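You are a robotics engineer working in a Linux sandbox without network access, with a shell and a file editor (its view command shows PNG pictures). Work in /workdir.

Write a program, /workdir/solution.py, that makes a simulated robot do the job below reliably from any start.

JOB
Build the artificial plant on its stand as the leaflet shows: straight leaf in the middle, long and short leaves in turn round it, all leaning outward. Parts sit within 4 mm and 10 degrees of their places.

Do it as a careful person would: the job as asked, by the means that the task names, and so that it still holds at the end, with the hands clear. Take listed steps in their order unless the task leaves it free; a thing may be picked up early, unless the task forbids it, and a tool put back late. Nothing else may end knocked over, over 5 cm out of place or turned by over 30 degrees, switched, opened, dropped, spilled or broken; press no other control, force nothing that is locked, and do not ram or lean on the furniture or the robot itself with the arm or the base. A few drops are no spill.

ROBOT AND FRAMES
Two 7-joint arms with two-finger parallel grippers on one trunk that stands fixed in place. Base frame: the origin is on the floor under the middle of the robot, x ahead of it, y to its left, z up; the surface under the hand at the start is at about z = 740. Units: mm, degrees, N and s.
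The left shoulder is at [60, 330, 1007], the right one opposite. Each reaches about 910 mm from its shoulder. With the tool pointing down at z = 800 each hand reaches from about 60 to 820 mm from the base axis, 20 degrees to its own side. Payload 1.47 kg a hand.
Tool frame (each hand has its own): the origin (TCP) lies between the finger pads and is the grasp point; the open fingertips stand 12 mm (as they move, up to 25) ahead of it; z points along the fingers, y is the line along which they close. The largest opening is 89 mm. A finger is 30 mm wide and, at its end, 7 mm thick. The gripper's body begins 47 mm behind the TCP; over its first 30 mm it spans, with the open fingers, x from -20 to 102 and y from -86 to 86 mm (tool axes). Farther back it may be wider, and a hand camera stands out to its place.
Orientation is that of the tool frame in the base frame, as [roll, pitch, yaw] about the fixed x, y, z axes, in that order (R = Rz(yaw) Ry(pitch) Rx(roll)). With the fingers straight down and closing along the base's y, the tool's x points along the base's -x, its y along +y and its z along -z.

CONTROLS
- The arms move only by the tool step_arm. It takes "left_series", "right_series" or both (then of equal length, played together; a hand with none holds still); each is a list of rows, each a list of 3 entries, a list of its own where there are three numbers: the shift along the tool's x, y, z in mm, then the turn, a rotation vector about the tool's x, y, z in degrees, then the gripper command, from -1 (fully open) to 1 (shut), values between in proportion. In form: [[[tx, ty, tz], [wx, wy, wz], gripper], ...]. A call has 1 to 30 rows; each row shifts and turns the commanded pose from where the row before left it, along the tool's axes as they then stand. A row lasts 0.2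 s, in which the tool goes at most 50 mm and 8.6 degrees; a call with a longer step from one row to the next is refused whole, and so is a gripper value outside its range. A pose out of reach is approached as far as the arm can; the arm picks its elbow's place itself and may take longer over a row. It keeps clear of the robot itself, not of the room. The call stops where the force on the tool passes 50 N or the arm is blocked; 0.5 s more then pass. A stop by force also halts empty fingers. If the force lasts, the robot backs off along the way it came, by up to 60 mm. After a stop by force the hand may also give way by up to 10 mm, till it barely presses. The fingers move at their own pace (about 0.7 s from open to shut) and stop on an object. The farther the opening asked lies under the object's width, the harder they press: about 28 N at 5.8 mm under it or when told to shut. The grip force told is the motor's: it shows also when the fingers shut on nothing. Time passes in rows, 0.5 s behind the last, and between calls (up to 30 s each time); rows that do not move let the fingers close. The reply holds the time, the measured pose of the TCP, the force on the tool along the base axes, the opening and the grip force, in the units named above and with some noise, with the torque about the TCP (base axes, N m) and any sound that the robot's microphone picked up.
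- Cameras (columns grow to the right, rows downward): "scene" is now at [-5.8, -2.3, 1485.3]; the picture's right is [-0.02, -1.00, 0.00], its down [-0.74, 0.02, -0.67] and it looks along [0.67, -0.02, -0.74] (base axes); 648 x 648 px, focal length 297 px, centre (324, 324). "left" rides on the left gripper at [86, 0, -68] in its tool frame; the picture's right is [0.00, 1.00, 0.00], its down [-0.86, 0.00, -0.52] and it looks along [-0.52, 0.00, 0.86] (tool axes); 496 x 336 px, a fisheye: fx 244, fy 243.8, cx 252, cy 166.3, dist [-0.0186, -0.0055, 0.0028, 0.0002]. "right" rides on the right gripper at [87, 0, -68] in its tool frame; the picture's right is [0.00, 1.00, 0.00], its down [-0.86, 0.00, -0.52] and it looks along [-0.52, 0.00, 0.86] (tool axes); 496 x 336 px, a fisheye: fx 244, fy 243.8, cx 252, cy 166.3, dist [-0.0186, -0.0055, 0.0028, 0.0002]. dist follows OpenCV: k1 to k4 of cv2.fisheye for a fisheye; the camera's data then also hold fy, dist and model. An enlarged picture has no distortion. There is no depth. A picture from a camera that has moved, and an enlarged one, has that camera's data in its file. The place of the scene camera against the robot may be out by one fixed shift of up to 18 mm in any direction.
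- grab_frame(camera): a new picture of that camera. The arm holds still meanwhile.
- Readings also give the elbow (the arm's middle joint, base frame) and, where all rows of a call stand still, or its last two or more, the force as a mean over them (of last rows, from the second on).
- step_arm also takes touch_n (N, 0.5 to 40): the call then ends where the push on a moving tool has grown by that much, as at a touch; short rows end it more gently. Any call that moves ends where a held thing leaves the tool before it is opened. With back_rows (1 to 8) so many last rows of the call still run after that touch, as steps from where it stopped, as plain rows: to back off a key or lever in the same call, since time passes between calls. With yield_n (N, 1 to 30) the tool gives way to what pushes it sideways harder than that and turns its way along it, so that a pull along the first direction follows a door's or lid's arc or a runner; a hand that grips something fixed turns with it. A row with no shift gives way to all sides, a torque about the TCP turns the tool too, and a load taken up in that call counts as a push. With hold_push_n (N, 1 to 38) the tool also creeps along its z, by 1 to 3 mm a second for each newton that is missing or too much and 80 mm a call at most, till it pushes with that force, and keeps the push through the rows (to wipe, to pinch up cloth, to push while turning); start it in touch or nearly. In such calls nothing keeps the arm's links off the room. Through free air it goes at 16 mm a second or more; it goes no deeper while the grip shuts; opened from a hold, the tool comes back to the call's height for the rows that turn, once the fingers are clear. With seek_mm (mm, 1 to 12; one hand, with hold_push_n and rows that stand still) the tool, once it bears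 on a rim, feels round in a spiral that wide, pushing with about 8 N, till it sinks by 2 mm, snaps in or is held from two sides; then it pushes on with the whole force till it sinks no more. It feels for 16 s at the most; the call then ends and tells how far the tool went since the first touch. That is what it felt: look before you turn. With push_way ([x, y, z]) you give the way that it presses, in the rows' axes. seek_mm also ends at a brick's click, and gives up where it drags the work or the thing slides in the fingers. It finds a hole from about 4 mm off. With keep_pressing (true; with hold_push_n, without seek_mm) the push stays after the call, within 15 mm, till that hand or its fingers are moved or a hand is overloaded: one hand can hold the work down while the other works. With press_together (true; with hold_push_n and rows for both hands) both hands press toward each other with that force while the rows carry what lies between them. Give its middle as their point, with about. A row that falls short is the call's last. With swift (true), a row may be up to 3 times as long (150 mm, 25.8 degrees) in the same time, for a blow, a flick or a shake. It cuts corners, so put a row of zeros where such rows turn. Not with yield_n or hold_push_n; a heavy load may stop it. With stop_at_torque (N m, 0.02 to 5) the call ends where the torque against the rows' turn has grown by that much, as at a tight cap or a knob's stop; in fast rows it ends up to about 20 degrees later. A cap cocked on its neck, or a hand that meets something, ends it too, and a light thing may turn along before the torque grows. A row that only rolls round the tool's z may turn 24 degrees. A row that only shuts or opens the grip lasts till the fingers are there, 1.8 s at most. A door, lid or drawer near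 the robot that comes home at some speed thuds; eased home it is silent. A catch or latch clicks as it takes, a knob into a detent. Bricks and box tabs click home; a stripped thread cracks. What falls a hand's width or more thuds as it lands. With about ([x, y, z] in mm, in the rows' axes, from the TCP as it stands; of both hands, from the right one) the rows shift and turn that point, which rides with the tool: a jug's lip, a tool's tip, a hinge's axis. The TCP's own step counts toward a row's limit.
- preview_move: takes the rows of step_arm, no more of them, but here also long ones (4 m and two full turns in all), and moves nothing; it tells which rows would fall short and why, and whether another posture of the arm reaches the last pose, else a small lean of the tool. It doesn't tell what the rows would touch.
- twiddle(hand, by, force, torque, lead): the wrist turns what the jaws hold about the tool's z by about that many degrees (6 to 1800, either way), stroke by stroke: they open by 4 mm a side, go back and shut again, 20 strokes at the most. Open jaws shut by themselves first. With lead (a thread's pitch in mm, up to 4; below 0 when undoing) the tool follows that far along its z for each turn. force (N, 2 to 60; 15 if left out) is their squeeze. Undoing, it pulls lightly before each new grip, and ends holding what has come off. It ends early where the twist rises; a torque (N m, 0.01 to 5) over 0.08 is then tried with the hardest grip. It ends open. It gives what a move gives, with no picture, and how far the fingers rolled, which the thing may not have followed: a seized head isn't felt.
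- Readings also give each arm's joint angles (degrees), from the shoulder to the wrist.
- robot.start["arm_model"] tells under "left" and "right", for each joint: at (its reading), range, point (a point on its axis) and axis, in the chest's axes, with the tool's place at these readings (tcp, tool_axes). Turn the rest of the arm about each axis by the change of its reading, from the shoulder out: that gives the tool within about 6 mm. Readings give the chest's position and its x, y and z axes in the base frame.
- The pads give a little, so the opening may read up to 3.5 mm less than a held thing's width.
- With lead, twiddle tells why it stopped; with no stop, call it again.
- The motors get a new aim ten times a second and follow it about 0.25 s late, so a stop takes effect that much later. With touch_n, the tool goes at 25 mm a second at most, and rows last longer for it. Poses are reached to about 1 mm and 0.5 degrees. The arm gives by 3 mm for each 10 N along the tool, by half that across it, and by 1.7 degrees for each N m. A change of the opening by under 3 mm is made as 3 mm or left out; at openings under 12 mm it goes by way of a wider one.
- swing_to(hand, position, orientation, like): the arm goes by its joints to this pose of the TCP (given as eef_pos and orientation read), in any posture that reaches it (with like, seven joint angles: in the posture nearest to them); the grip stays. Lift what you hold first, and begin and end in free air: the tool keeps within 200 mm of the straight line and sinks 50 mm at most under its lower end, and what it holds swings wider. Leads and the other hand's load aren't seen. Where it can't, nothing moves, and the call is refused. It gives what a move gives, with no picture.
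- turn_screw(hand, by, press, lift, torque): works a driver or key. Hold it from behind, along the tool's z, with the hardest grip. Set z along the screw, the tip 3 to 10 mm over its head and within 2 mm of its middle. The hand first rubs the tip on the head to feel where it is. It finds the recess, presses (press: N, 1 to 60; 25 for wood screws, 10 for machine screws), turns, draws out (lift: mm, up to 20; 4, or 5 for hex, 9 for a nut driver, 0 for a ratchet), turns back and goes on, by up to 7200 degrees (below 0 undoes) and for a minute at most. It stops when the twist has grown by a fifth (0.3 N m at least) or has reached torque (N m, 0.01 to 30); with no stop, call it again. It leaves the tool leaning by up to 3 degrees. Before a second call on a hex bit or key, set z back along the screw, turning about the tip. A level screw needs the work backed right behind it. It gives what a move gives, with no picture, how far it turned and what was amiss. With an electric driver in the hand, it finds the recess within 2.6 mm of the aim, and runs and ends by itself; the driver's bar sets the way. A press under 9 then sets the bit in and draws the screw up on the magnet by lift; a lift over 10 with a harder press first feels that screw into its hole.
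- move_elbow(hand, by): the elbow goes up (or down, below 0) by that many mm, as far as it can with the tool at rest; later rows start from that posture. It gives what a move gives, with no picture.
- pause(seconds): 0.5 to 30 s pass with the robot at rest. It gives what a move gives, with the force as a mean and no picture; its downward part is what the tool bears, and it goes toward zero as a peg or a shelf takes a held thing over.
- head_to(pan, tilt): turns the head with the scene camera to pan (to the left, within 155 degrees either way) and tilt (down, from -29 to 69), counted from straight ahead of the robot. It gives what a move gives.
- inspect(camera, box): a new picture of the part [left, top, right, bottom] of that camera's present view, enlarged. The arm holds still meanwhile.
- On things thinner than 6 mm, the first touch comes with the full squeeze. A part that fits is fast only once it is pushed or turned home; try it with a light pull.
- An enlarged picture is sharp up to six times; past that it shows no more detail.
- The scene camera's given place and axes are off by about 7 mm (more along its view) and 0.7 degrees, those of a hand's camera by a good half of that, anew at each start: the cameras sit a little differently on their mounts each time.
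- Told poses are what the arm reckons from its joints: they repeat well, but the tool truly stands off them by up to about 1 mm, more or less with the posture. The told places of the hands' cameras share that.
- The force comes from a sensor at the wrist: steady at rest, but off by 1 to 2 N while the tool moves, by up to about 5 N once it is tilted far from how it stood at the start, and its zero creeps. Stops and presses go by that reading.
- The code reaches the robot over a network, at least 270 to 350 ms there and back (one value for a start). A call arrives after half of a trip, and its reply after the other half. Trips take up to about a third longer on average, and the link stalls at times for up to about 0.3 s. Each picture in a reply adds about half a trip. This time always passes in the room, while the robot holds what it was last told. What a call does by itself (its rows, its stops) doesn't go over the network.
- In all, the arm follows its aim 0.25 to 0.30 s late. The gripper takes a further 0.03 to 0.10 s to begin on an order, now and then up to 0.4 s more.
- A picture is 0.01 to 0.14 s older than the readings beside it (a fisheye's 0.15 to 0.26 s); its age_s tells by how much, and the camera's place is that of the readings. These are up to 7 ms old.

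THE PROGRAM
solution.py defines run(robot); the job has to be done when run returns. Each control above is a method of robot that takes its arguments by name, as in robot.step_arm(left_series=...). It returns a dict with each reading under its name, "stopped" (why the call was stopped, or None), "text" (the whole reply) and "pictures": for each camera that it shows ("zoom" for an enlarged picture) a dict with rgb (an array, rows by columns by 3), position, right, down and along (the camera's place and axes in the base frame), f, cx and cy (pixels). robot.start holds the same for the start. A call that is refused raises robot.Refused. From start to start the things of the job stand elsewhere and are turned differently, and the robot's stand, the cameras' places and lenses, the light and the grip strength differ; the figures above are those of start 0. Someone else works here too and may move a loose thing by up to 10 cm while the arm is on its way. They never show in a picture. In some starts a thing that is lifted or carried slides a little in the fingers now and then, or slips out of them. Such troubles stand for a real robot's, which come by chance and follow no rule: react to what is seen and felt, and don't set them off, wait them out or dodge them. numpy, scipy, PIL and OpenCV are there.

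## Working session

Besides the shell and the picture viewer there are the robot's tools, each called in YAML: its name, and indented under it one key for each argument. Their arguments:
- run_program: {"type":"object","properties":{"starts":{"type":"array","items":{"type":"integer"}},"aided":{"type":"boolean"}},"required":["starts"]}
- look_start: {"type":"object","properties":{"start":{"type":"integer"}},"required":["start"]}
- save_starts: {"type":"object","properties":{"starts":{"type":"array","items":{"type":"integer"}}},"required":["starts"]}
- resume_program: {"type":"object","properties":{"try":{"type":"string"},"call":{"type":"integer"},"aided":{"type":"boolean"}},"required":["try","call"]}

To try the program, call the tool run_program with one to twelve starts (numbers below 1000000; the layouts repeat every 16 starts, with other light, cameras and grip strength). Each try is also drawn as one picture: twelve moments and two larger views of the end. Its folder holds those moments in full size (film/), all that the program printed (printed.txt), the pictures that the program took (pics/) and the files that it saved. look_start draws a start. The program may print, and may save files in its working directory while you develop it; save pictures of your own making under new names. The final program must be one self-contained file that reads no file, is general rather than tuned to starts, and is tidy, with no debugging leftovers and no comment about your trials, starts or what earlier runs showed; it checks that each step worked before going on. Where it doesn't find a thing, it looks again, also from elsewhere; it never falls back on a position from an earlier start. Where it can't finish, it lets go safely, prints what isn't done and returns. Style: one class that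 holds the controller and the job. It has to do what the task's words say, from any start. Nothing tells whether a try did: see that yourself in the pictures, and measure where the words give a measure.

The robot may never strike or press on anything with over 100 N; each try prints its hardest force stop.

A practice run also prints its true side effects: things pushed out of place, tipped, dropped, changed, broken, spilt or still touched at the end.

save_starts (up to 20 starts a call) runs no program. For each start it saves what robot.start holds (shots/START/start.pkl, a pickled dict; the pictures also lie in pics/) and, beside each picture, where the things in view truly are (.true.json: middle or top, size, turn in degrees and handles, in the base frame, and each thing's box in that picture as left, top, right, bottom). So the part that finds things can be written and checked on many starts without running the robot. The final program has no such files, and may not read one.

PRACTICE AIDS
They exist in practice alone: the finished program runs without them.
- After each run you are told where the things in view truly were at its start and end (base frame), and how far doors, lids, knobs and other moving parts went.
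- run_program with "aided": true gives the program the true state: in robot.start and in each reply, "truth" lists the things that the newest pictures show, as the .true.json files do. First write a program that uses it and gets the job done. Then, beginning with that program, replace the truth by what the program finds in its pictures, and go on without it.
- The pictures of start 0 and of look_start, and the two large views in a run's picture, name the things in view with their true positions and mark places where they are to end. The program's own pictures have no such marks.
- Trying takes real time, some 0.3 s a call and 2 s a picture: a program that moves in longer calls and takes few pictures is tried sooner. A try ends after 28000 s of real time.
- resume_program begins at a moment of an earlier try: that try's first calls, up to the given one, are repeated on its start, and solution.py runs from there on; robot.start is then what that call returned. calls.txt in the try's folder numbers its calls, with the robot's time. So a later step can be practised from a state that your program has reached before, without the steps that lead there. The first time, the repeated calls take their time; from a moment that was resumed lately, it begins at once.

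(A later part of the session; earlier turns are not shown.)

```bash
cd /workdir; cat dev/p2_arm.py
```

```text
class Planter:
    """The controller of the two arms and their cameras, and the job."""

    def __init__(self, robot):
        self.robot = robot
        self.state = dict(robot.start)
        self.random = np.random.default_rng(0)
        self.arms = {hand: self.arm_model(hand) for hand in SIDE}
        self.aim = {hand: self.tool(hand) for hand in SIDE}
        self.opening = {hand: OPEN for hand in SIDE}
        self.mount = {hand: np.eye(4) for hand in SIDE}
        self.white = {hand: self.table_colour(self.state["pictures"][hand]["rgb"]) for hand in SIDE}
        self.rest = {hand: self.plan(hand, facing([330, 500 * side, 1150], -Z, X)[None, None])[0][0, 0] for hand, side in SIDE.items()}
        self.things, self.batches = {}, []
        self.floor, self.inset, self.site, self.caution = TABLE + 270, None, None, 0.0

    # Kinematics

    def arm_model(self, hand):
        model, chest = self.state["arm_model"][hand], np.array(self.state["chest position"])
        axes = unit(model["axis"])
        return SimpleNamespace(at=np.radians(model["at"]), range=np.radians(model["range"]), axes=axes,
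                               points=model["point"] + chest, crosses=np.cross(np.eye(3), axes[:, None]),
                               tool=facing(model["tcp"] + chest, model["tool_axes"][2], model["tool_axes"][0]))

    def tool(self, hand):
        turn = Rotation.from_euler("xyz", self.state[hand + "_orientation"], degrees=True)
        return pose(self.state[hand + "_eef_pos"], turn.as_matrix())

    def joints(self, hand):
        return np.radians(self.state[hand + "_joint angles"])

    def links(self, hand, postures):
        """The tool's pose and each joint's point and axis, for each of these postures."""
        arm, T, points, axes = self.arms[hand], np.tile(np.eye(4), (len(postures), 1, 1)), [], []
        joint = T.copy()
        for point, axis, cross, angle in zip(arm.points, arm.axes, arm.crosses, (postures - arm.at).T[..., None, None]):
            points.append(T[:, :3, :3] @ point + T[:, :3, 3])
            axes.append(T[:, :3, :3] @ axis)
            joint[:, :3, :3] = np.eye(3) + np.sin(angle) * cross + (1 - np.cos(angle)) * (cross @ cross)
            joint[:, :3, 3] = point - joint[:, :3, :3] @ point
            T = T @ joint
        return T @ arm.tool, np.stack(points, 1), np.stack(axes, 1)

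    def solve(self, hand, goals, postures):
        """Elbow-up postures for these tool poses, from first guesses, and the strain of each (infinite: out of reach)."""
        q, miss, busy = np.array(postures), np.zeros(len(goals)), np.arange(len(goals))
        free = np.arange(7) != 2
        for _ in range(45):
            T, points, axes = self.links(hand, q[busy])
            error = np.hstack([(goals[busy] - T)[:, :3, 3] / 200, turn_of(goals[busy, :3, :3] @ T[:, :3, :3].swapaxes(1, 2))])
            J = np.concatenate([np.cross(axes, T[:, None, :3, 3] - points) / 200, axes], 2) * free[:, None]
            step = (J @ np.linalg.solve(J.swapaxes(1, 2) @ J + 0.002 * np.eye(6), error[..., None]))[..., 0]
            q[busy] += step * np.minimum(1, 0.4 / (abs(step).max(1, keepdims=True) + 1e-9))
            q[:, 3] = np.maximum(q[:, 3], 24 * DEG)
            miss[busy] = np.linalg.norm(error, axis=1) * 200
            busy = busy[miss[busy] > 0.2]
            if not len(busy):
                break
        q = (q + np.pi) % (2 * np.pi) - np.pi
        low, high = self.arms[hand].range.T
        low = np.maximum(low, np.radians([-120, -90, -180, 22, -150, 2, -180]))
        high = np.minimum(high, np.radians([120, 110, 180, 172, 150, 160, 180]))
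        margin = np.minimum(q - low, high - q)
        strain = 3 * np.exp(-abs(margin) / (15 * DEG)).sum(1) + 0.2 * abs(q[:, 4])
        return q, np.where((miss < 0.5) & (margin.min(1) > 4 * DEG), strain, np.inf)

    def plan(self, hand, tracks):
        """Postures along each track of tool poses, and each track's worst strain."""
        count = len(tracks)
        guesses = np.radians([[0, 0, 0, 100, roll, 70, 0] for roll in (0, 90, -90)]).repeat(count, 0)
        goals, arm = np.tile(tracks[:, 0], (3, 1, 1)), self.arms[hand]
        wrist = goals[:, :3, 3] - 247 * goals[:, :3, 2] - arm.points[0]
        guesses[:, 0] = np.arctan2(wrist[:, 1], wrist[:, 0]) * arm.axes[0, 2]
        q, strain = self.solve(hand, goals, guesses)
        best = strain.reshape(3, count).argmin(0) * count + np.arange(count)
        postures, strain = [q[best]], strain[best]
        for k in range(1, tracks.shape[1]):
            q, more = self.solve(hand, tracks[:, k], postures[-1])
            strain = np.where(abs(q - postures[-1]).max(1) < 70 * DEG, np.maximum(strain, more), np.inf)
            postures.append(q)
        return np.stack(postures, 1), strain

    # Clearance

    def cloud(self, name):
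        return apply(self.things[name].T, self.things[name].shape.cloud)

    def hand_balls(self, hand):
        """The hand and what it holds, in the tool frame."""
        loads = [as_balls(apply(thing.hold, thing.shape.cloud[::7]), 2) for thing in self.things.values() if thing.hand == hand]
        return np.vstack([gripper(self.opening[hand]), *loads])

    def arm_balls(self, hand, postures):
        _, points, axes = self.links(hand, postures)
        shoulder, upper, elbow, wrist = (points[:, k] for k in (1, 2, 3, 5))
        bend = wrist + axes[:, 4] * ((elbow - wrist) * axes[:, 4]).sum(1, keepdims=True)
        middles = [shoulder + 0.75 * (upper - shoulder), elbow]
        middles += [bend + k * (wrist - bend) for k in np.linspace(0.1, 1, 6)]
        return as_balls(np.stack(middles, 1), np.array([75, 110, 100, 88, 76, 68, 62, 62]))

    def body(self, hand, posture=None):
        """The whole arm as balls, in its present posture or in the one given."""
        postures = np.array([self.joints(hand) if posture is None else posture])
        tool = self.tool(hand) if posture is None else self.links(hand, postures)[0][0]
        return np.vstack([carried(tool, gripper(self.opening[hand])), self.arm_balls(hand, postures)[0]])

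    def room(self, hand, skip=(), other=None, table=True):
        """A function that gives each set of balls its least gap to the things, the table and the rest of the robot."""
        clouds = [self.cloud(name) for name, thing in self.things.items() if name not in skip and thing.hand != hand]
        tree = cKDTree(np.vstack(clouds + [np.zeros((1, 3))]))
        bases = [as_balls(arm.points[0] - grid([0], [0], [0, 100, 200]), 70) for arm in self.arms.values()]
        robot = np.vstack([self.body(OTHER[hand]) if other is None else other, MAST, *bases])

        def gap(balls):
            middles = balls[..., :3].reshape(-1, 3)
            near = np.minimum(tree.query(middles, distance_upper_bound=150)[0], (cdist(middles, robot[:, :3]) - robot[:, 3]).min(1))
            if table:
                near = np.minimum(near, middles[:, 2] - np.where(abs(middles[:, 1]) > 720, TABLE + 280, self.floor))
            return (near.reshape(balls.shape[:-1]) - balls[..., 3]).min(-1)
        return gap

    def posture_gap(self, hand, postures, gap):
        tools = self.links(hand, postures)[0]
        return np.minimum(gap(carried(tools, self.hand_balls(hand))), gap(self.arm_balls(hand, postures)))

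    # Motion

    def note(self, reply):
        self.state.update(reply)
        for thing in self.things.values():
            if thing.hand:
                thing.T = self.tool(thing.hand) @ thing.hold
        return reply["stopped"]

    def follow(self, hand, poses, stride=35.0, **options):
        """Leads the tool through these poses; tells whether it got to the last."""
        way = [self.aim[hand]]
        for goal in poses:
            distance, angle = apart(way[-1], goal)
            count = int(max(distance / stride, angle / (8 * DEG))) + 1
            way.extend(between(way[-1], goal, np.arange(1, count + 1) / count))
        steps = [inverse(now) @ then for now, then in zip(way, way[1:])]
        rows = [[step[:3, 3].tolist(), np.degrees(turn_of(step)).tolist(), 1 - 2 * self.opening[hand] / OPEN] for step in steps]
        for first in range(0, len(rows), 30):
            if self.note(self.robot.step_arm(**{hand + "_series": rows[first:first + 30]}, **options)):
                break
        tool = self.tool(hand)
        nearest = min(way, key=lambda T: apart(T, tool)[0]) if self.state["stopped"] else way[-1]
        self.aim[hand] = between(nearest, tool, [0.3 if close(nearest, tool, 2.5, 1) else 1])[0]
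        return not self.state["stopped"] and close(tool, way[-1], 5, 3)

    def move(self, hand, goal, stride=35.0, **options):
        return self.follow(hand, [goal], stride, **options)

    def jaws(self, hand, opening):
        """Sets the opening and tells the width reached."""
        self.opening[hand] = opening
        self.note(self.robot.step_arm(**{hand + "_series": [[[0, 0, 0], [0, 0, 0], 1 - 2 * opening / OPEN]]}))
        return self.state[hand + "_grip_width"]

    def route(self, hand, goal):
        """The corners of a way through joint space to this posture, with as much room as can be had."""
        start, gap = self.joints(hand), self.room(hand)
        upright = any(thing.hand == hand and thing.kind in TARGETS for thing in self.things.values())
        noise = (self.random.normal(size=(120, 7)) - [0, 0.8, 0, 0.3, 0, 0, 0]) * self.random.uniform(0.1, 1.2, (120, 1))
        noise *= np.radians([22, 18, 0, 18, 0, 0, 25] if upright else [22, 18, 0, 18, 15, 12, 25])
        noise[:, 5] -= noise[:, 1] + noise[:, 3]
        nodes = start + np.clip(self.random.uniform(-0.4, 1.4, (120, 1)), 0, 1) * (goal - start) + noise
        low, high = np.radians([[-115, -85, -90, 35, -145, 12, -170], [115, 100, 90, 165, 145, 150, 170]])
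        nodes = np.vstack([start, goal, np.clip(nodes, low, high)])
        gaps, checked = self.posture_gap(hand, nodes, gap), {}
        weights = np.array([1, 1, 0.5, 0.8, 0.5, 0.5, 0.3])
        for margin in (45, 20, 8):
            needs = np.minimum(margin, gaps - 3)
            usable = (gaps > margin) | (np.arange(len(nodes)) < 2)
            lengths = (cdist(nodes * weights, nodes * weights) + 0.15) * np.outer(usable, usable)
            for _ in range(60):
                way, before = [1], dijkstra(lengths, indices=0, return_predecessors=True)[1]
                while way[0] > 0:
                    way.insert(0, before[way[0]])
                if way[0] < 0:
                    break
                for a, b in zip(way, way[1:]):
                    if (a, b) not in checked:
                        checked[a, b] = self.posture_gap(hand, self.sweep(nodes[a], nodes[b], 1.2 * DEG), gap)
                    steps = np.arange(len(checked[a, b]))
                    if (checked[a, b] < np.minimum(margin, np.minimum(needs[a] + 2 * steps, needs[b] + 2 * steps[::-1]))).any():
                        lengths[a, b] = 0
                        break
                else:
                    return nodes[way[1:]]
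        return None

    @staticmethod
    def sweep(start, end, stride):
        return np.linspace(start, end, int(abs(end - start).max() / stride) + 2)

    def travel(self, hand, posture, goal=None):
        """Takes the arm round everything known to this posture, and the tool to its exact pose if one is given."""
        for _ in range(2):
            corners = self.route(hand, posture)
            if corners is None:
                continue
            for corner in corners:
                poses = self.links(hand, self.sweep(self.joints(hand), corner, 6 * DEG))[0][1:]
                if not self.follow(hand, poses) and self.state["stopped"]:
                    return False
                if abs(self.joints(hand) - corner).max() > 40 * DEG or apart(self.tool(hand), poses[-1])[0] > 10:
                    if not self.swing(hand, corner):
                        break
            else:
                return goal is None or self.move(hand, goal)
        return False

    def swing(self, hand, posture):
        T = self.links(hand, posture[None])[0][0]
        angles = np.degrees([np.arctan2(T[2, 1], T[2, 2]), -np.arcsin(T[2, 0]), yaw_of(T)])
        try:
            self.note(self.robot.swing_to(hand=hand, position=T[:3, 3].tolist(), orientation=angles.tolist(),
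                                          like=np.degrees(posture).tolist()))
        except self.robot.Refused:
            return False
        self.aim[hand] = self.tool(hand)
        return not self.state["stopped"]

    def reach(self, hand, goal):
        postures, strain = self.plan(hand, goal[None, None])
        return np.isfinite(strain[0]) and self.travel(hand, postures[0, 0])

    def park(self, hand):
        return close(self.tool(hand), self.links(hand, self.rest[hand][None])[0][0], 20, 10) or self.travel(hand, self.rest[hand])
```

```bash
cd /workdir; cat dev/p3_eye.py
```

```text
    # Pictures

    @staticmethod
    def table_colour(rgb):
        light = np.log(cv2.blur(rgb.astype(np.float32), (5, 5)) + 12).reshape(-1, 3)
        light = light[light.sum(1) > np.percentile(light.sum(1), 65)]
        return np.median(light - light.mean(1, keepdims=True), 0)

    def snap(self, hand, box, skip=()):
        """An enlarged picture as maps of colours, with how near the robot and the things not skipped come in it."""
        shot = self.robot.inspect(camera=hand, box=[int(edge) for edge in box])["pictures"]["zoom"]
        light = np.log(cv2.GaussianBlur(shot["rgb"].astype(np.float32), (0, 0), 0.7) + 12) - self.white[hand]
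        tint = light @ np.float32([-1.5, 2.5, -1])
        green, red = np.clip((tint - 0.1) / 0.45, 0, 1), np.clip(-tint / 0.3, 0, 1)
        warmth = light[..., 0] - light[..., 2]
        dark = -light.mean(2) / 0.6
        maps = {"green": green, "red": red, "dark": dark, "grey": dark - 2.5 * red,
                "wood": np.clip((warmth - 0.3) / 0.25, 0, 1) * (red < 0.5) * (green < 0.5)}
        told = facing(shot["position"], shot["along"], shot["right"])
        view = SimpleNamespace(hand=hand, told=told, camera=told @ self.mount[hand], maps=maps, focal=shot["f"],
                               centre=np.array([shot["cx"], shot["cy"]]) - 0.5, size=light.shape[:2])
        view.robot = np.vstack([self.body(OTHER[hand]), carried(self.tool(hand), gripper(self.state[hand + "_grip_width"])[:-6])])
        return self.shade(view, skip)

    def shade(self, view, names):
        """Notes in a view how near the robot and all but the named things come, and blots out the green of those things."""
        others = {name: thing for name, thing in self.things.items() if name not in names}
        solid = [as_balls(self.cloud(name), 2.5 if thing.kind in BLADES else 5) for name, thing in others.items()]
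        green = [as_balls(apply(thing.T, thing.shape.green), 2.2) for thing in others.values() if thing.kind in (*BLADES, "disc")]
        view.depth = np.full(view.size, 1e4, np.float32)
        for balls, share in ((np.vstack([view.robot, *solid]), 1), (np.vstack([np.zeros((0, 4)), *green]), 0)):
            pixels, depths = self.project(view, balls[:, :3])
            radii = balls[:, 3] * view.focal / np.maximum(depths, 1)
            inside = (depths > 25) & (abs(pixels - view.size[0] / 2).max(1) < view.size[0] / 2 + radii)
            for k in sorted(np.flatnonzero(inside), key=lambda k: -depths[k]):
                cv2.circle(view.depth, (int(pixels[k, 0]), int(pixels[k, 1])), int(radii[k] + 1), float(share * depths[k]), -1)
        return view

    @staticmethod
    def project(view, points):
        back = inverse(view.camera).astype(points.dtype)
        local = (points.reshape(-1, 3) @ back[:3, :3].T + back[:3, 3]).reshape(points.shape)
        return local[..., :2] * (view.focal / np.maximum(local[..., 2:], 1)) + view.centre.astype(points.dtype), local[..., 2]

    def sample(self, view, colour, points):
        """The colour's value at a table of points; not a number where they are hidden or outside the picture."""
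        pixels, depths = self.project(view, points)
        pixels = pixels.astype(np.float32)
        values = cv2.remap(view.maps[colour], pixels, None, cv2.INTER_LINEAR, borderValue=np.nan)
        values[depths > cv2.remap(view.depth, pixels, None, cv2.INTER_NEAREST) + 12] = np.nan
        return values

    def blend(self, views, colour, points, least=1):
        """The colour's mean over the views that show each point, if there are enough of them."""
        values = np.array([self.sample(view, colour, points) for view in views])
        seen = np.isfinite(values).sum(0)
        return np.where(seen >= least, np.nansum(values, 0) / np.maximum(seen, 1), np.nan).astype(np.float32)

    def peek(self, hand, point, radius, skip=()):
        """A picture of a point's surroundings from where the hand is."""
        local = apply(inverse(self.tool(hand) @ CAMERA), point)
        distance = np.linalg.norm(local)
        middle = np.array([252, 166]) + 242 * np.arccos(local[2] / distance) * unit(local[:2])
        half = max(244 * np.arctan(radius / distance), 30)
        middle = np.clip(middle, 30, [466, 306])
        return self.snap(hand, np.clip(np.r_[middle - half, middle + half], 0, [496, 336, 496, 336]), skip)

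    def look(self, hand, point, radius, skip=(), ways=(-Z,), distance=270.0, earlier=(), roll=None):
        """Takes the hand's camera to where it sees the point well, nearly along one of the ways and not as earlier."""
        ways, count = unit(ways), 240
        rays = unit(ways[self.random.integers(len(ways), size=count)]
                    + self.random.normal(size=(count, 3)) * self.random.uniform(0, 0.6, (count, 1)))
        ranges = distance * self.random.uniform(1, 1.4, count)
        tools = np.array([facing(point - ray * far, ray, heading(self.random.uniform(0, 7)))
                          for ray, far in zip(rays, ranges)]) @ pose(turn=-10 * DEG * X) @ inverse(CAMERA)
        postures, cost = self.plan(hand, tools[:, None])
        postures = postures[:, 0]
        sight = self.room(hand, skip, table=False)(as_balls(point - rays[:, None] * np.arange(22, distance, 10)[:, None], 0))
        cost += 0.3 * abs(postures - self.joints(hand)).max(1) * (roll is None) + ranges / distance
        cost += 3 * np.arccos(np.minimum((rays @ ways.T).max(1), 1)) + np.maximum(16 - sight, 0) / 4
        if roll is not None:
            cost += abs(postures[:, 6] - roll)
        for view in earlier:
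            cost += 4 * np.exp((rays @ unit(point - view.camera[:3, 3]) - 1) / 0.1)
        cost[(self.posture_gap(hand, postures, self.room(hand)) < 22) | (rays[:, 2] > -0.35)] = np.inf
        for k in np.argsort(cost)[:4]:
            if np.isfinite(cost[k]) and self.travel(hand, postures[k]):
                return [self.peek(hand, point, radius, skip)]
        return []

    def look_round(self, point, radius, skip=(), count=2, distance=270.0):
        """Pictures of a point's surroundings from several sides, by the nearer hand."""
        hand, views = nearer_hand(point), []
        self.park(OTHER[hand])
        for _ in range(count):
            views += self.look(hand, point, radius, skip, [heading(k) / 2 - Z for k in range(6)], distance, views)
        return views

    # Fitting shapes to pictures

    @staticmethod
    def outline(view, edges):
        """The points of a shape's outline in a view, and the outward direction at each."""
        rays = edges[:, 0] - view.camera[:3, 3]
        first, second = np.einsum("nij,nj->in", edges[:, 1:], rays)
        on = first * second < 0
        return edges[on, 0], unit(edges[on, 1] * abs(second[on, None]) + edges[on, 2] * abs(first[on, None]))

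    def borders(self, view, colour, edges, span):
        """Where the colour ends near each outline point that shows: point, direction, offset, contrast, span searched."""
        points, ways = self.outline(view, edges)
        span = np.hypot(span, 3.5 * np.linalg.norm(edges[0, 0] - view.camera[:3, 3]) / view.focal)
        steps = np.linspace(-span, span, 17)
        values = self.sample(view, colour, points[:, None] + ways[:, None] * steps[:, None])
        shown = np.isfinite(values[:, 6:11]).all(1)
        falls = np.nan_to_num(values[shown, :-2] - values[shown, 2:])
        beside = abs(np.arange(15) - np.argmax(falls * (1 - 0.5 * (steps[1:-1] / span) ** 2), 1)[:, None])
        weights = np.maximum(falls, 0) ** 2 * (beside <= 2)
        offsets = weights @ steps[1:-1] / (weights.sum(1) + 1e-9)
        contrast = np.clip((falls * (beside <= 3)).sum(1) / 1.6, 0, 1)
        return np.column_stack([points[shown], ways[shown], offsets, contrast, np.full(len(offsets), span)])

    def fit(self, shape, T, views, spans, slack, frame=None):
        """The pose near T at which the shape's outline lies on the pictures' borders, and how much of it does."""
        for span in spans:
            edges, axes = placed(T, shape.edges), pose(T[:3, 3]) if frame is None else frame
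            found = np.vstack([self.borders(view, shape.colour, edges, span) for view in views])
            points, ways = apply(inverse(axes), found[:, :3]), found[:, 3:6] @ axes[:3, :3]
            offsets, contrast, searched = found[:, 6:].T
            J = np.hstack([ways, np.cross(points, ways)]) * slack / searched[:, None]
            offsets, change = offsets / searched, np.zeros(6)
            for _ in range(3):
                weights = contrast ** 2 / (1 + (5 * (offsets - J @ change)) ** 2)
                change = np.linalg.solve(J.T @ (J * weights[:, None]) + np.eye(6) / 4, J.T @ (weights * offsets))
            T = moved(T, axes, change * slack)
        return T, (contrast * np.exp(-(3 * offsets) ** 2)).sum() / (len(offsets) + 15)

    def scan(self, kind, T, views, span):
        """The level shift and turn of an upright thing at which its outline has the most contrast."""
        shape, found = SHAPES[kind], []
        shifts = grid(*[np.arange(-span, span + 1, 2)] * 2, [0]).astype(np.float32)[:, None]
        for angle in np.arange(-0.5, 0.5, 1 / 20) * SYMMETRY[kind] if kind in SYMMETRY else [0]:
            turned, total = T @ pose(turn=angle * Z), 0
            for view in views:
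                points, ways = (part[::len(part) // 100 + 1] for part in self.outline(view, placed(turned, shape.edges)))
                inner, outer = (self.sample(view, shape.colour, shifts + np.float32(points + ways * k)) for k in (-1.5, 1.5))
                total = total + np.nansum(np.minimum(inner - outer, 0.8), 1)
            found.append((total.max(), shifted(turned, shifts[total.argmax(), 0])))
        return max(found, key=lambda each: each[0])[1]

    def showing(self, views, point, most=5):
        """The views that show the point's surroundings, the nearest first."""
        probes = point + circle(25, 0, 6)[None]
        views = [view for view in views if np.isfinite(self.sample(view, "dark", probes)).mean() > 0.6]
        return sorted(views, key=lambda view: np.linalg.norm(view.camera[:3, 3] - point))[:most]

    # Finding things

    def enter(self, name, kind, T, shape=None):
        self.things[name] = SimpleNamespace(kind=kind, shape=shape or SHAPES[kind], T=T, hand=None, hold=None, done=False)
        self.put(name, T)

    def find_table(self, views):
        """How far inside the table's edge each cell lies."""
        dark = self.blend(views, "dark", CELLS)
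        bright = ndimage.binary_opening(dark < np.nanpercentile(dark, 40) + 1, iterations=2)
        labels = ndimage.label(bright & (self.blend(views, "green", CELLS) < 0.15))[0]
        top = labels == np.bincount(labels[labels > 0]).argmax()
        inside = cv2.fillConvexPoly(np.zeros(top.shape, np.uint8), cv2.convexHull(np.argwhere(top)[:, ::-1]), 1)
        self.inset = ndimage.distance_transform_edt(np.pad(inside, 1))[1:-1, 1:-1] * CELL

    def find_upright(self, kind, views, alone=False):
        """Looks all over the table for the stand, the pot, the weight or the disc; alone judges by single views."""
        height, rings = TARGETS[kind]
        radius, score, layers = np.hypot(*np.mgrid[-30:31, -30:31]) * CELL, 0, {}
        for colour, inner, outer, weight in rings:
            if colour not in layers:
                layer = self.blend(views, colour, CELLS + np.float32(height * Z))
                layers[colour] = np.nan_to_num(layer, nan=np.nanmedian(layer))
            ring = np.float32((radius >= inner) & (radius <= outer))
            score = score + weight * cv2.filter2D(layers[colour], -1, ring / ring.sum())
        peaks = (score == ndimage.maximum_filter(score, 15)) & (self.inset > 25)
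        found = [(None, 0)]
        guesses = [pose(cell + (kind == "disc") * DISC_HEIGHT * Z) for cell in CELLS[peaks][np.argsort(-score[peaks])[:12]]]
        if kind in SEATS and kind == self.remaining()[0]:
            guesses.append(self.seats(kind)[0])
        for T in guesses:
            near = self.showing(views, T[:3, 3] + (kind != "disc") * height * Z, 1 if alone else 4)
            if near:
                found.append(self.fit(SHAPES[kind], self.scan(kind, T, near, 14 if alone else 6), near, [3, 1, 1], FLAT))
        T, match = max(found, key=lambda each: each[1])
        self.log(kind, [round(f[1], 2) for f in found[1:]])
        if match > 0.25:
            self.enter(kind, kind, T)

    def find_leaflet(self, views):
        places, found = CELLS[len(CELLS) // 2::2, ::2], []
        for angle in np.arange(-24, 25, 4) * DEG:
            T = pose(turn=angle * Z)
            score = sum(cv2.blur(np.nan_to_num(self.blend(views, colour, places + np.float32(apply(T, board(across, up))))), (2, 2))
                        for colour, across, up in PRINT)
            found.append((score.max(), shifted(T, places.reshape(-1, 3)[score.argmax()])))
        match, T = max(found, key=lambda each: each[0])
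        self.log("leaflet", match)
        if match > 0.35 * len(PRINT):
            self.enter("leaflet", "leaflet", T)

    def find_racks(self, views):
        wood = ndimage.binary_opening(self.blend(views, "wood", CELLS + np.float32(RACK_HEIGHT * Z)) > 0.6, iterations=2)
        labels, count = ndimage.label(ndimage.binary_closing(wood, np.ones((13, 13))) & (self.inset > 0))
        for label in range(1, count + 1):
            if (labels == label).sum() * CELL ** 2 > 3000:
                middle, size, angle = cv2.minAreaRect(CELLS[labels == label][:, :2].copy())
                rack = rack_shape(max(175 if max(size) < 200 else 230, max(size) - 8), max(60, min(size) - 8))
                T = pose([*middle, TABLE], (angle + 90 * (size[0] < size[1])) * DEG * Z)
                T, match = self.fit(rack, T, views, [5, 3, 2, 2], FLAT)
                self.log("rack", np.round(size), T[:3, 3], yaw_of(T) / DEG, match)
                self.enter(f"rack {label}", "rack", T, rack)

    def green_space(self, views):
        """The points of space that are green in nearly every view that shows them."""
        cells, points = CELLS[self.inset > 0], []
        for height in np.arange(4, 215, 4):
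            layer = (cells + np.float32(height * Z))[:len(cells) // 100 * 100].reshape(-1, 100, 3)
            points.append(layer[self.blend(views, "green", layer, 2) > 0.68])
        points = self.random.permutation(np.vstack(points).astype(float))[:30000]
        for name, thing in self.things.items():
            if thing.kind == "disc" or thing.kind == "leaflet" or thing.done:
                points = points[cKDTree(self.cloud(name)).query(points)[0] > (6 if thing.kind == "disc" else 16)]
        return points

    def streak(self, points):
        """Which of the points lie along the best straight run of them, low ones counting most."""
        worth = np.exp((TABLE - points[:, 2]) / 40) + 0.1
        ends = points[self.random.choice(len(points), (2, 4000), p=worth / worth.sum())]
        ends = ends[:, abs(np.linalg.norm(ends[1] - ends[0], axis=1) - 90) < 60][:, :250]
        best = np.linalg.norm(points - points[0], axis=1) < 20
        for start, end in zip(*ends):
            relative = points - (start + end) / 2
            along = relative @ unit(end - start)
            near = ((relative ** 2).sum(1) - along ** 2 < 14 ** 2) & (abs(along) < 130)
            if worth @ near > worth @ best:
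                runs = ndimage.label(np.histogram(along[near], 26, (-130, 130))[0])[0]
                run = runs[np.clip((along + 130) // 10, 0, 25).astype(int)]
                near &= run == np.bincount(run[near]).argmax()
                best = near if worth @ near > worth @ best else best
        return best

    def best_fit(self, guesses, views, slack=FREE, frame=None):
        """The kind, pose and match of the guess that fits best."""
        fits = [(kind, T, 0) for kind, T in guesses]
        for spans, keep in (([12, 8, 5], 10), ([5, 4, 3, 2], 3), ([2, 1.5, 1.5, 1.5], 1)):
            fits = [(kind, *self.fit(SHAPES[kind], T, views, spans, slack, frame)) for kind, T, _ in fits]
            fits = [(kind, T, match - max(TABLE - 3 - apply(T, SHAPES[kind].cloud)[:, 2].min(), 0) / 40) for kind, T, match in fits]
            fits = sorted(fits, key=lambda each: -each[2])[:keep]
        return fits[0]

    @staticmethod
    def leaf_guesses(middle, axis, shifts):
        """Leaves of all kinds along an axis through this middle, both ways round and in several turns about it."""
        for kind in BLADES:
            chord = facing(midrib(kind, 0.42)[:3, 3], midrib(kind, 1)[:3, 3] + PEG * Z, X)
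            for way, roll, shift in grid([1, -1], np.arange(0, 360, 60) * DEG, shifts):
                yield kind, facing(middle, way * axis, np.cross(axis, Z + 0.2 * X)) @ pose(shift * Z, roll * Z) @ inverse(chord)

    def enter_leaf(self, kind, T, views):
        """Notes a leaf, and gives a function that rids points of those that it accounts for in these views."""
        name = next(name for name in (f"{kind} leaf {k}" for k in (1, 2, 3)) if name not in self.things)
        self.enter(name, kind, T)
        rays = [(view.camera[:3, 3], cKDTree(unit(self.cloud(name) - view.camera[:3, 3]))) for view in views]
        return lambda points: points[np.mean([tree.query(unit(points - eye))[0] < 0.012 for eye, tree in rays], 0) < 0.45]

    def find_leaves(self, views, earlier):
        """Explains the green in the views by leaves: the plain ones first, then others by closer looks, then the rest."""
        points = self.green_space([self.shade(view, ()) for view in views])
        for least, looks, shifts in ((0.54, 0, 1), (0.54, 2, 3), (0.45, 0, 3), (0.33, 0, 3)):
            untried = points
            for _ in range(6 if looks else 12):
                if len(untried) < 30 or not set(BLADES) & set(self.missing()):
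                    break
                run = self.streak(untried)
                middle = untried[run].mean(0)
                axis = np.linalg.svd(untried[run] - middle, full_matrices=False)[2][0]
                if looks and run.sum() > 60:
                    views = views + self.look_round(middle, 130, count=looks, distance=330)
                near = self.showing([self.shade(view, ()) for view in self.showing(views, middle, 6)], middle, 5)
                guesses = [*self.leaf_guesses(middle, axis, [0, -35, 35][:shifts]),
                           *[(leaf.kind, leaf.T) for leaf in earlier if np.linalg.norm(apply(leaf.T, 60 * Z) - middle) < 80]]
                kind, T, match = self.best_fit(guesses, near) if near else (None, None, 0)
                self.log("leaf", least, looks, len(untried), run.sum(), middle.round(), axis.round(2), len(near), kind, round(match, 2))
                if match > least and kind in self.missing():
                    points, untried = map(self.enter_leaf(kind, T, near), (points, untried))
                else:
                    untried = untried[~run]

    def named(self, kind):
        return [name for name, thing in self.things.items() if thing.kind == kind]

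    # Calibration of the hands' cameras

    def disc_marks(self, view, T):
        """Where the six slots of a disc near T show in a view, or None."""
        T = self.fit(SHAPES["disc"], self.scan("disc", T, [view], 16), [view], [3, 2], FLAT)[0]
        T, match = self.fit(SHAPES["disc"], T, [view], [2, 1, 0.5, 0.5], FREE / 3)
        return self.project(view, apply(T, circle(SLOT_RADIUS, 0, 6)))[0] if match > 0.35 else None

    def adjust(self, batches):
        """The cameras' places on their mounts, and the disc's in each batch of views, that agree best; and the misfit."""
        def errors(x):
            mounts, rows = {hand: pose(x[k:k + 3], x[k + 3:k + 6]) for hand, k in zip(SIDE, (0, 6))}, []
            for (T, views), change in zip(batches, x[12:].reshape(-1, 6)):
                slots = apply(T @ pose(change[:3], change[3:]), circle(SLOT_RADIUS, 0, 6))
                for view in views:
                    view.camera = view.told @ mounts[view.hand]
                    pixels, depths = self.project(view, slots)
                    error = (pixels - view.marks) * depths[:, None] / view.focal
                    rows += [error.mean(0) / 0.6, (error - error.mean(0)).ravel() / 0.15]
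            return np.concatenate(rows + [x / scale])
        scale = np.concatenate([[4, 4, 4, 0.01, 0.01, 0.01]] * 2 + [[50, 50, 2, 0.02, 0.02, 1]] * len(batches))
        x = least_squares(errors, 0 * scale, x_scale=scale).x
        last = errors(x)[:-len(x)].reshape(-1, 14)[-len(batches[-1][1]):]
        mounts = {hand: pose(x[k:k + 3], x[k + 3:k + 6]) for hand, k in zip(SIDE, (0, 6))}
        return mounts, batches[-1][0] @ pose(x[-6:-3], x[-3:]), 0.6 * np.sqrt(np.mean(last[:, :2] ** 2))
```

```bash
cd /workdir; sed -n 1,310p dev/p4_job.py
```

```text
    def calibrate(self, distance):
        """Looks at the disc from several sides with both hands, and takes the cameras' places and the disc's from that."""
        disc, views = self.things["disc"], []
        for hand in SIDE:
            self.park(OTHER[hand])
            own = []
            for roll in np.radians([-130, -45, 45, 130]):
                own += self.look(hand, disc.T[:3, 3], 76, ["disc"], distance=distance, earlier=own, roll=roll)
            views += own
        for view in views:
            view.marks = self.disc_marks(view, disc.T)
        views = [view for view in views if view.marks is not None]
        self.require(all(sum(view.hand == hand for view in views) > 2 for hand in SIDE), "the disc is not where it was seen")
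        mounts, T, misfit = self.adjust(self.batches + [(disc.T, views)])
        self.log("calibrate", len(views), misfit, T[:3, 3], T[:3, 2] / DEG, [(m[:3, 3], turn_of(m) / DEG) for m in mounts.values()])
        self.require(misfit < 1.1, "the views of the disc disagree")
        self.mount, disc.T = mounts, T
        for view in views:
            del view.maps, view.depth
        self.batches.append((T, views))

    # The survey

    def survey(self, spread):
        """Pictures the table from above, and finds anew everything that is not yet built in."""
        views, loose = [], [name for name, thing in self.things.items() if not thing.done]
        for hand in SIDE:
            self.park(hand)
        for hand in SIDE:
            self.park(OTHER[hand])
            for x, y, z, slant in STATIONS:
                place = np.array([x, y * SIDE[hand], z]) + spread * self.random.uniform(-1, 1, 3) * [1, 1, 0.4]
                if self.reach(hand, facing(place, [slant, 0, -1], -Y) @ inverse(CAMERA)):
                    views += [self.snap(hand, tile, loose) for tile in TILES]
        self.require(len(views) > 6, "the table could not be surveyed")
        self.floor = TABLE + 215
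        leaves = [thing for thing in map(self.things.pop, loose) if thing.kind in BLADES]
        if self.inset is None:
            self.find_table(views)
        self.find_leaflet(views)
        if not self.batches:
            self.find_upright("disc", views, alone=True)
            self.require("disc" in self.things, "the disc was not found")
            self.calibrate(330)
            del self.things["disc"]
            for view in views:
                view.camera = view.told @ self.mount[view.hand]
            self.find_leaflet(views)
        for kind in TARGETS:
            if kind not in self.things:
                self.find_upright(kind, views)
        self.find_racks(views)
        self.find_leaves(views, leaves)
        self.floor = TABLE

    def missing(self):
        return [kind for kind in dict.fromkeys(STEPS) if len(self.named(kind)) < STEPS.count(kind)]

    def remaining(self):
        steps = list(STEPS)
        for thing in self.things.values():
            if thing.done:
                steps.remove(thing.kind)
        return steps

    def undo(self, kind):
        """Notes that the parts of this kind, and all that come after them, are no longer known to sit right."""
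        for thing in self.things.values():
            thing.done &= thing.kind not in STEPS[STEPS.index(kind):]

    def middle(self, name):
        """The middle of a thing and the radius of a ball round it."""
        cloud = self.cloud(name)
        middle = (cloud.min(0) + cloud.max(0)) / 2
        return middle, np.linalg.norm(cloud - middle, axis=1).max()

    def refit(self, name, views, slack=FREE):
        """Fits a thing anew to these views, and tells whether it is there."""
        if not views:
            return False
        thing, views = self.things[name], [self.shade(view, [name]) for view in views]
        frame = self.tool(thing.hand) if thing.hand else pose(self.middle(name)[0])
        guesses = [(thing.kind, moved(thing.T, frame, change)) for change in self.random.normal(size=(12, 6)) * slack / 2.5]
        T, match = self.fit(thing.shape, thing.T, views, [4, 3, 2, 1.5, 1.5], slack, frame)
        _, other, rival = self.best_fit(guesses, views, slack, frame)
        if rival > 1.1 * match:
            T, match = other, rival
        self.log("refit", name, len(views), round(match, 2), (T - thing.T)[:3, 3], apart(T, thing.T)[1] / DEG)
        if match > 0.22:
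            self.put(name, T)
        return match > 0.22

    def put(self, name, T):
        """Notes where a thing is."""
        thing = self.things[name]
        thing.T = shifted(T, max(TABLE - apply(T, thing.shape.cloud)[:, 2].min(), 0) * Z)
        if thing.hand:
            thing.hold = inverse(self.tool(thing.hand)) @ thing.T

    def examine(self, name):
        """Looks at a part closely from two sides, and notes where it is and whether it sits in its place."""
        thing, (middle, radius) = self.things[name], self.middle(name)
        loose_leaf = thing.kind in BLADES and not self.seated(name)
        views = self.look_round(middle, radius + (50 if loose_leaf else 15), [name])
        if loose_leaf:
            self.find_leaves(views, [self.things.pop(name)])
            there = name in self.things
        else:
            there = self.refit(name, views, FREE / 2 if thing.T[2, 3] > TABLE + 35 else FLAT)
        self.require(there, f"the {name} is not where it was thought to be")
        if self.seated(name) and name in SEATS:
            thing.T = self.seats(name)[0]
            if name == "disc":
                self.calibrate(220)
            else:
                self.refit(name, views, FLAT / 5 * [1, 1, 0, 0, 0, 0])
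        self.things[name].done = self.seated(name)

    # The places of the parts

    def choose_site(self):
        """Where to build: near the front of the table, where both hands reach from above and little is in the way."""
        cells = CELLS[::2, ::2][self.inset[::2, ::2] > 100]
        cost = np.hypot(cells[:, 0] - 350, 2 * cells[:, 1]) / 50
        for name, thing in self.things.items():
            if name != "stand":
                distances = cKDTree(self.cloud(name)[:, :2]).query(cells[:, :2])[0]
                cost += (distances < SITE_RADIUS + 6) * (1.5 if thing.kind in STEPS else 100)
        return cells[np.argmin(cost)].astype(float)

    def seats(self, kind):
        """The poses that are right for a part of this kind and not yet taken."""
        if kind in BLADES:
            taken = [thing.T for thing in self.things.values() if thing.done and thing.kind == kind]
            return np.array([T for T in self.things["disc"].T @ leaf_seats(kind) if all(apart(T, leaf)[0] > 15 for leaf in taken)])
        yaw = yaw_of(self.things["stand"].T)
        if kind == "stand":
            return np.array([pose(self.site, (yaw + turn) * Z) for turn in np.radians([0, -20, 20])])
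        base, height, _ = SEATS[kind]
        turns = np.radians(np.arange(0, 360, 60 if kind == "disc" else 15))
        return np.array([pose(self.things[base].T[:3, 3] + height * Z, (yaw + turn) * Z) for turn in turns])

    def seated(self, name):
        """Whether a part sits in a place that is right for it, on all that belongs under it."""
        thing, due = self.things[name], self.remaining()[0]
        if thing.kind != due and not (thing.kind in BLADES and due in BLADES):
            return False
        play = 15 if name == "stand" else 7 if thing.kind in BLADES else 4
        return any(close(T, thing.T, play, 10) and abs(T - thing.T)[2, 3] < 3 for T in self.seats(thing.kind))

    # Taking and putting

    @staticmethod
    def require(condition, trouble):
        if not condition:
            raise Trouble(trouble)

    def grasp_options(self, name):
        """The tool poses that may take a thing, their costs, and the openings before the grip."""
        thing = self.things[name]
        if thing.kind in TARGETS:
            poses, costs = upright_grasps(thing.kind)
            return thing.T @ poses, costs, np.full(len(poses), GRIPS[thing.kind][0])
        poses, costs, ends = (column[(thing.T @ COLLAR_GRASPS[0])[:, 2, 2] < -0.4] for column in COLLAR_GRASPS)
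        blade = cKDTree(thing.shape.cloud[thing.shape.cloud[:, 2] > 36])
        balls = carried(poses, gripper(18)[gripper(18)[:, 3] > 8])
        clear = (blade.query(balls[..., :3])[0] - balls[..., 3]).min(1) > 2
        poses, openings = poses[clear], GRIPS[thing.kind][0] + (ends[clear] - 12) / 2
        costs = costs[clear] + 4 * (self.hands_gap(thing.kind, poses).max(1) < 18)
        poses, costs, openings = np.vstack([poses, poses]), np.r_[costs, costs + 1.5], np.r_[openings, openings - 8]
        if thing.T[2, 2] > 0.9:
            poses, costs, openings = np.vstack([poses, blade_grasps(thing.kind)]), np.r_[costs, 0, 0], np.r_[openings, 26, 26]
        return thing.T @ poses, costs, openings

    @staticmethod
    def hands_gap(kind, grasps):
        """The gap between a hand at each of these grasps on a leaf and the other hand at each grasp on its blade."""
        first, gaps = carried(grasps, gripper(34)[gripper(34)[:, 3] > 6]), []
        for second in carried(blade_grasps(kind), gripper(26)):
            distances = cdist(first[..., :3].reshape(-1, 3), second[:, :3]) - second[:, 3]
            gaps.append((distances.min(1).reshape(first.shape[:2]) - first[..., 3]).min(1))
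        return np.column_stack(gaps)

    def choose_grasp(self, name):
        """The best way to take a thing, with its cost, or None."""
        poses, costs, openings = self.grasp_options(name)
        best = None
        for hand in SIDE:
            other = self.body(OTHER[hand], self.rest[OTHER[hand]])
            gap, cost = self.room(hand, [name], other, table=False), np.full(len(poses), np.inf)
            for opening in set(openings):
                balls = carried(poses, gripper(opening))
                some = np.flatnonzero((openings == opening) & ((balls[..., 2] - balls[..., 3]).min(1) > TABLE + 0.8))
                gaps = np.min([gap(carried(poses[some] @ pose(-back * Z), gripper(opening))) for back in (0, 20, 60)], 0)
                cost[some] = np.where(gaps > self.caution, costs[some] + 3 * np.exp(-gaps / 3), np.inf)
            some = np.flatnonzero(np.isfinite(cost))
            if not len(some):
                continue
            tracks = np.stack([poses[some], poses[some] @ pose(-60 * Z), shifted(poses[some], 45 * Z)], 1)
            postures, strain = self.plan(hand, tracks)
            strain[self.room(hand, (), other)(self.arm_balls(hand, postures[:, 0])) < 10] = np.inf
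            k = np.argmin(strain + cost[some])
            total = strain[k] + cost[some[k]]
            if np.isfinite(total) and (best is None or total < best.cost):
                best = SimpleNamespace(hand=hand, cost=total, opening=openings[some[k]], posture=postures[k, 1],
                                       pose=inverse(self.things[name].T) @ poses[some[k]])
        return best

    def holds(self, hand):
        return self.state[hand + "_grip_width"] > 0.8 and self.opening[hand] == 0

    def take(self, name, grasp):
        thing, hand = self.things[name], grasp.hand
        planned = thing.T
        self.log("grasp", name, hand, grasp.cost, grasp.opening, (thing.T @ grasp.pose)[:3, 2], np.degrees(grasp.posture))
        self.park(OTHER[hand])
        self.jaws(hand, grasp.opening)
        self.require(self.travel(hand, grasp.posture), f"the way to the {name} is blocked")
        there = self.refit(name, [self.peek(hand, *self.middle(name), [name])], FLAT / 10)
        self.require(there and close(thing.T, planned, 6, 6), f"the {name} has moved")
        goal = thing.T @ grasp.pose
        self.move(hand, goal @ pose(-35 * Z))
        self.move(hand, goal, 2.5, touch_n=4)
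        if not close(self.tool(hand), goal, 3.5, 3):
            self.caution = min(self.caution + 3, 9)
            raise Trouble(f"the fingers met something on their way to the {name}")
        width = self.jaws(hand, 0)
        self.require(GRIPS[thing.kind][1] < width < GRIPS[thing.kind][2], f"the fingers missed the {name}")
        thing.hand, thing.hold = hand, inverse(self.tool(hand)) @ thing.T
        self.move(hand, shifted(goal, 45 * Z), 12)
        self.require(self.holds(hand), f"the {name} slipped out")
        self.caution = 0.0

    def bring(self, name, goals, height, skip=()):
        """Carries a held thing to this height over the best of these poses, and tells which that is."""
        hand = self.things[name].hand
        tools = goals @ inverse(self.things[name].hold)
        postures, cost = self.plan(hand, np.stack([shifted(tools, height * Z), tools, tools @ pose(-55 * Z)], 1))
        gaps = np.minimum(self.room(hand, table=False)(carried(tools, gripper(self.state[hand + "_grip_width"] + 14))),
                          self.room(hand, skip, table=False)(carried(tools, self.hand_balls(hand))))
        cost += np.where(gaps > 1, 2 * np.exp(-abs(gaps) / 25), np.inf) + 0.5 * abs(postures[:, 0] - self.joints(hand)).max(1)
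        k = np.argmin(cost)
        self.require(np.isfinite(cost[k]), f"the {name} cannot be put down from this grip")
        self.require(self.travel(hand, postures[k, 0]) and self.holds(hand), f"the {name} was not brought to its place")
        return goals[k]

    def lower(self, name, goal):
        """Lowers a held thing to a pose till it bears on something, and tells how far above that pose it stopped."""
        thing = self.things[name]
        tool, height = goal @ inverse(thing.hold), (thing.T - goal)[2, 3]
        self.move(thing.hand, shifted(tool, height * Z))
        if self.move(thing.hand, shifted(tool, min(height, 8) * Z), 2.5, touch_n=4):
            self.move(thing.hand, shifted(tool, -5 * Z), 1.0, touch_n=4)
        self.require(self.holds(thing.hand), f"the {name} slipped out")
        self.log("above", (thing.T - goal)[2, 3])
        return (thing.T - goal)[2, 3]

    def let_go(self, hand, back=60.0, wider=16.0):
        if not self.opening[hand]:
            self.jaws(hand, self.state[hand + "_grip_width"] + wider)
        for thing in self.things.values():
            thing.hand = None if thing.hand == hand else thing.hand
        self.move(hand, self.tool(hand) @ pose(-back * Z), 15)

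    def set_aside(self, name):
        """Lays a held thing down on a free part of the table, away from the plant."""
        thing, cells, goals = self.things[name], CELLS[self.inset > 130], []
        away = np.linalg.norm(cells - self.site, axis=1)
        cells = cells[(away > 230) & (abs(cells[:, 0] - 530) < 110) & (abs(cells[:, 1] * SIDE[thing.hand] - 230) < 230)]
        for cell in self.random.choice(cells, 600 if thing.kind in BLADES else 100):
            tilt = self.random.normal(size=3) * [0.6, 0.6, 0]
            T = pose(turn=self.random.uniform(0, 7) * Z)
            if thing.kind in BLADES:
                T = T @ pose(turn=tilt) @ pose(turn=np.pi * X) @ thing.hold
            cloud, balls = apply(T, thing.shape.cloud), carried(T @ inverse(thing.hold), gripper(36))
            lowest = min(cloud[:, 2].min(), (balls[:, 2] - balls[:, 3]).min() - 1)
            goals.append((cloud[:, 2].max() - lowest, shifted(T, cell - [*cloud.mean(0)[:2], lowest])))
        goals.sort(key=lambda each: each[0])
        goal = self.bring(name, np.array([T for _, T in goals[:100]]), 45)
        self.lower(name, goal)
        self.let_go(thing.hand)

    def awkwardness(self, name, collars, axes):
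        """How hard a leaf would be to grip with its collar at these places and its length along these axes."""
        others = cKDTree(np.vstack([self.cloud(other) for other in self.things if other != name]))
        shoulders = np.array([arm.points[0] for arm in self.arms.values()])
        rays = (collars - shoulders[:, None]) * [1, 1, 0]
        beyond = (np.linalg.norm(rays, axis=2) - 715 - 85 * (unit(rays) * axes).sum(2) ** 2).min(0)
        return np.maximum(beyond, 0) / 15 + np.maximum(60 - others.query(collars)[0], 0) / 6

    def strokes(self, name):
        """Strokes of a fingertip, from beside a leaf or from its blade against its collar, that make it easier to grip.

        Each is given as start, shift and the leaf's pose after it, the best first. The leaf's sliding is worked out
        in the table's plane, with complex numbers for points.
        """
        thing, count, gyration, thickness = self.things[name], 1500, 30.0, 9.0
        centre, cloud = apply(thing.T, midrib(thing.kind, 0.2)[:3, 3]), self.cloud(name)[::3]
        plane = np.array([1, 1j, 0])
        rim, length = (cloud - centre) @ plane, unit(thing.T[:3, 2] * [1, 1, 0])
        around = self.random.choice(rim, count) + 40 * np.exp(7j * self.random.random(count))
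        nearest = rim[abs(rim - around[:, None]).argmin(1)]
        on_blade = np.arange(count) < count // 10
        normals = np.where(on_blade, -length @ plane, nearest - around)
        ways = normals / abs(normals) * np.exp(1j * self.random.uniform(-0.8, 0.8, count))
        starts = np.where(on_blade, 0, nearest - ways * self.random.uniform(10, 35, count))
        passed = 1e3 * np.outer(on_blade, thing.shape.cloud[::3, 2] > 20)
        fixed = cKDTree(np.vstack([self.cloud(key) for key, other in self.things.items() if other.kind not in BLADES]))
        least = min(fixed.query(cloud[::5])[0].min() - 3, 8)
```

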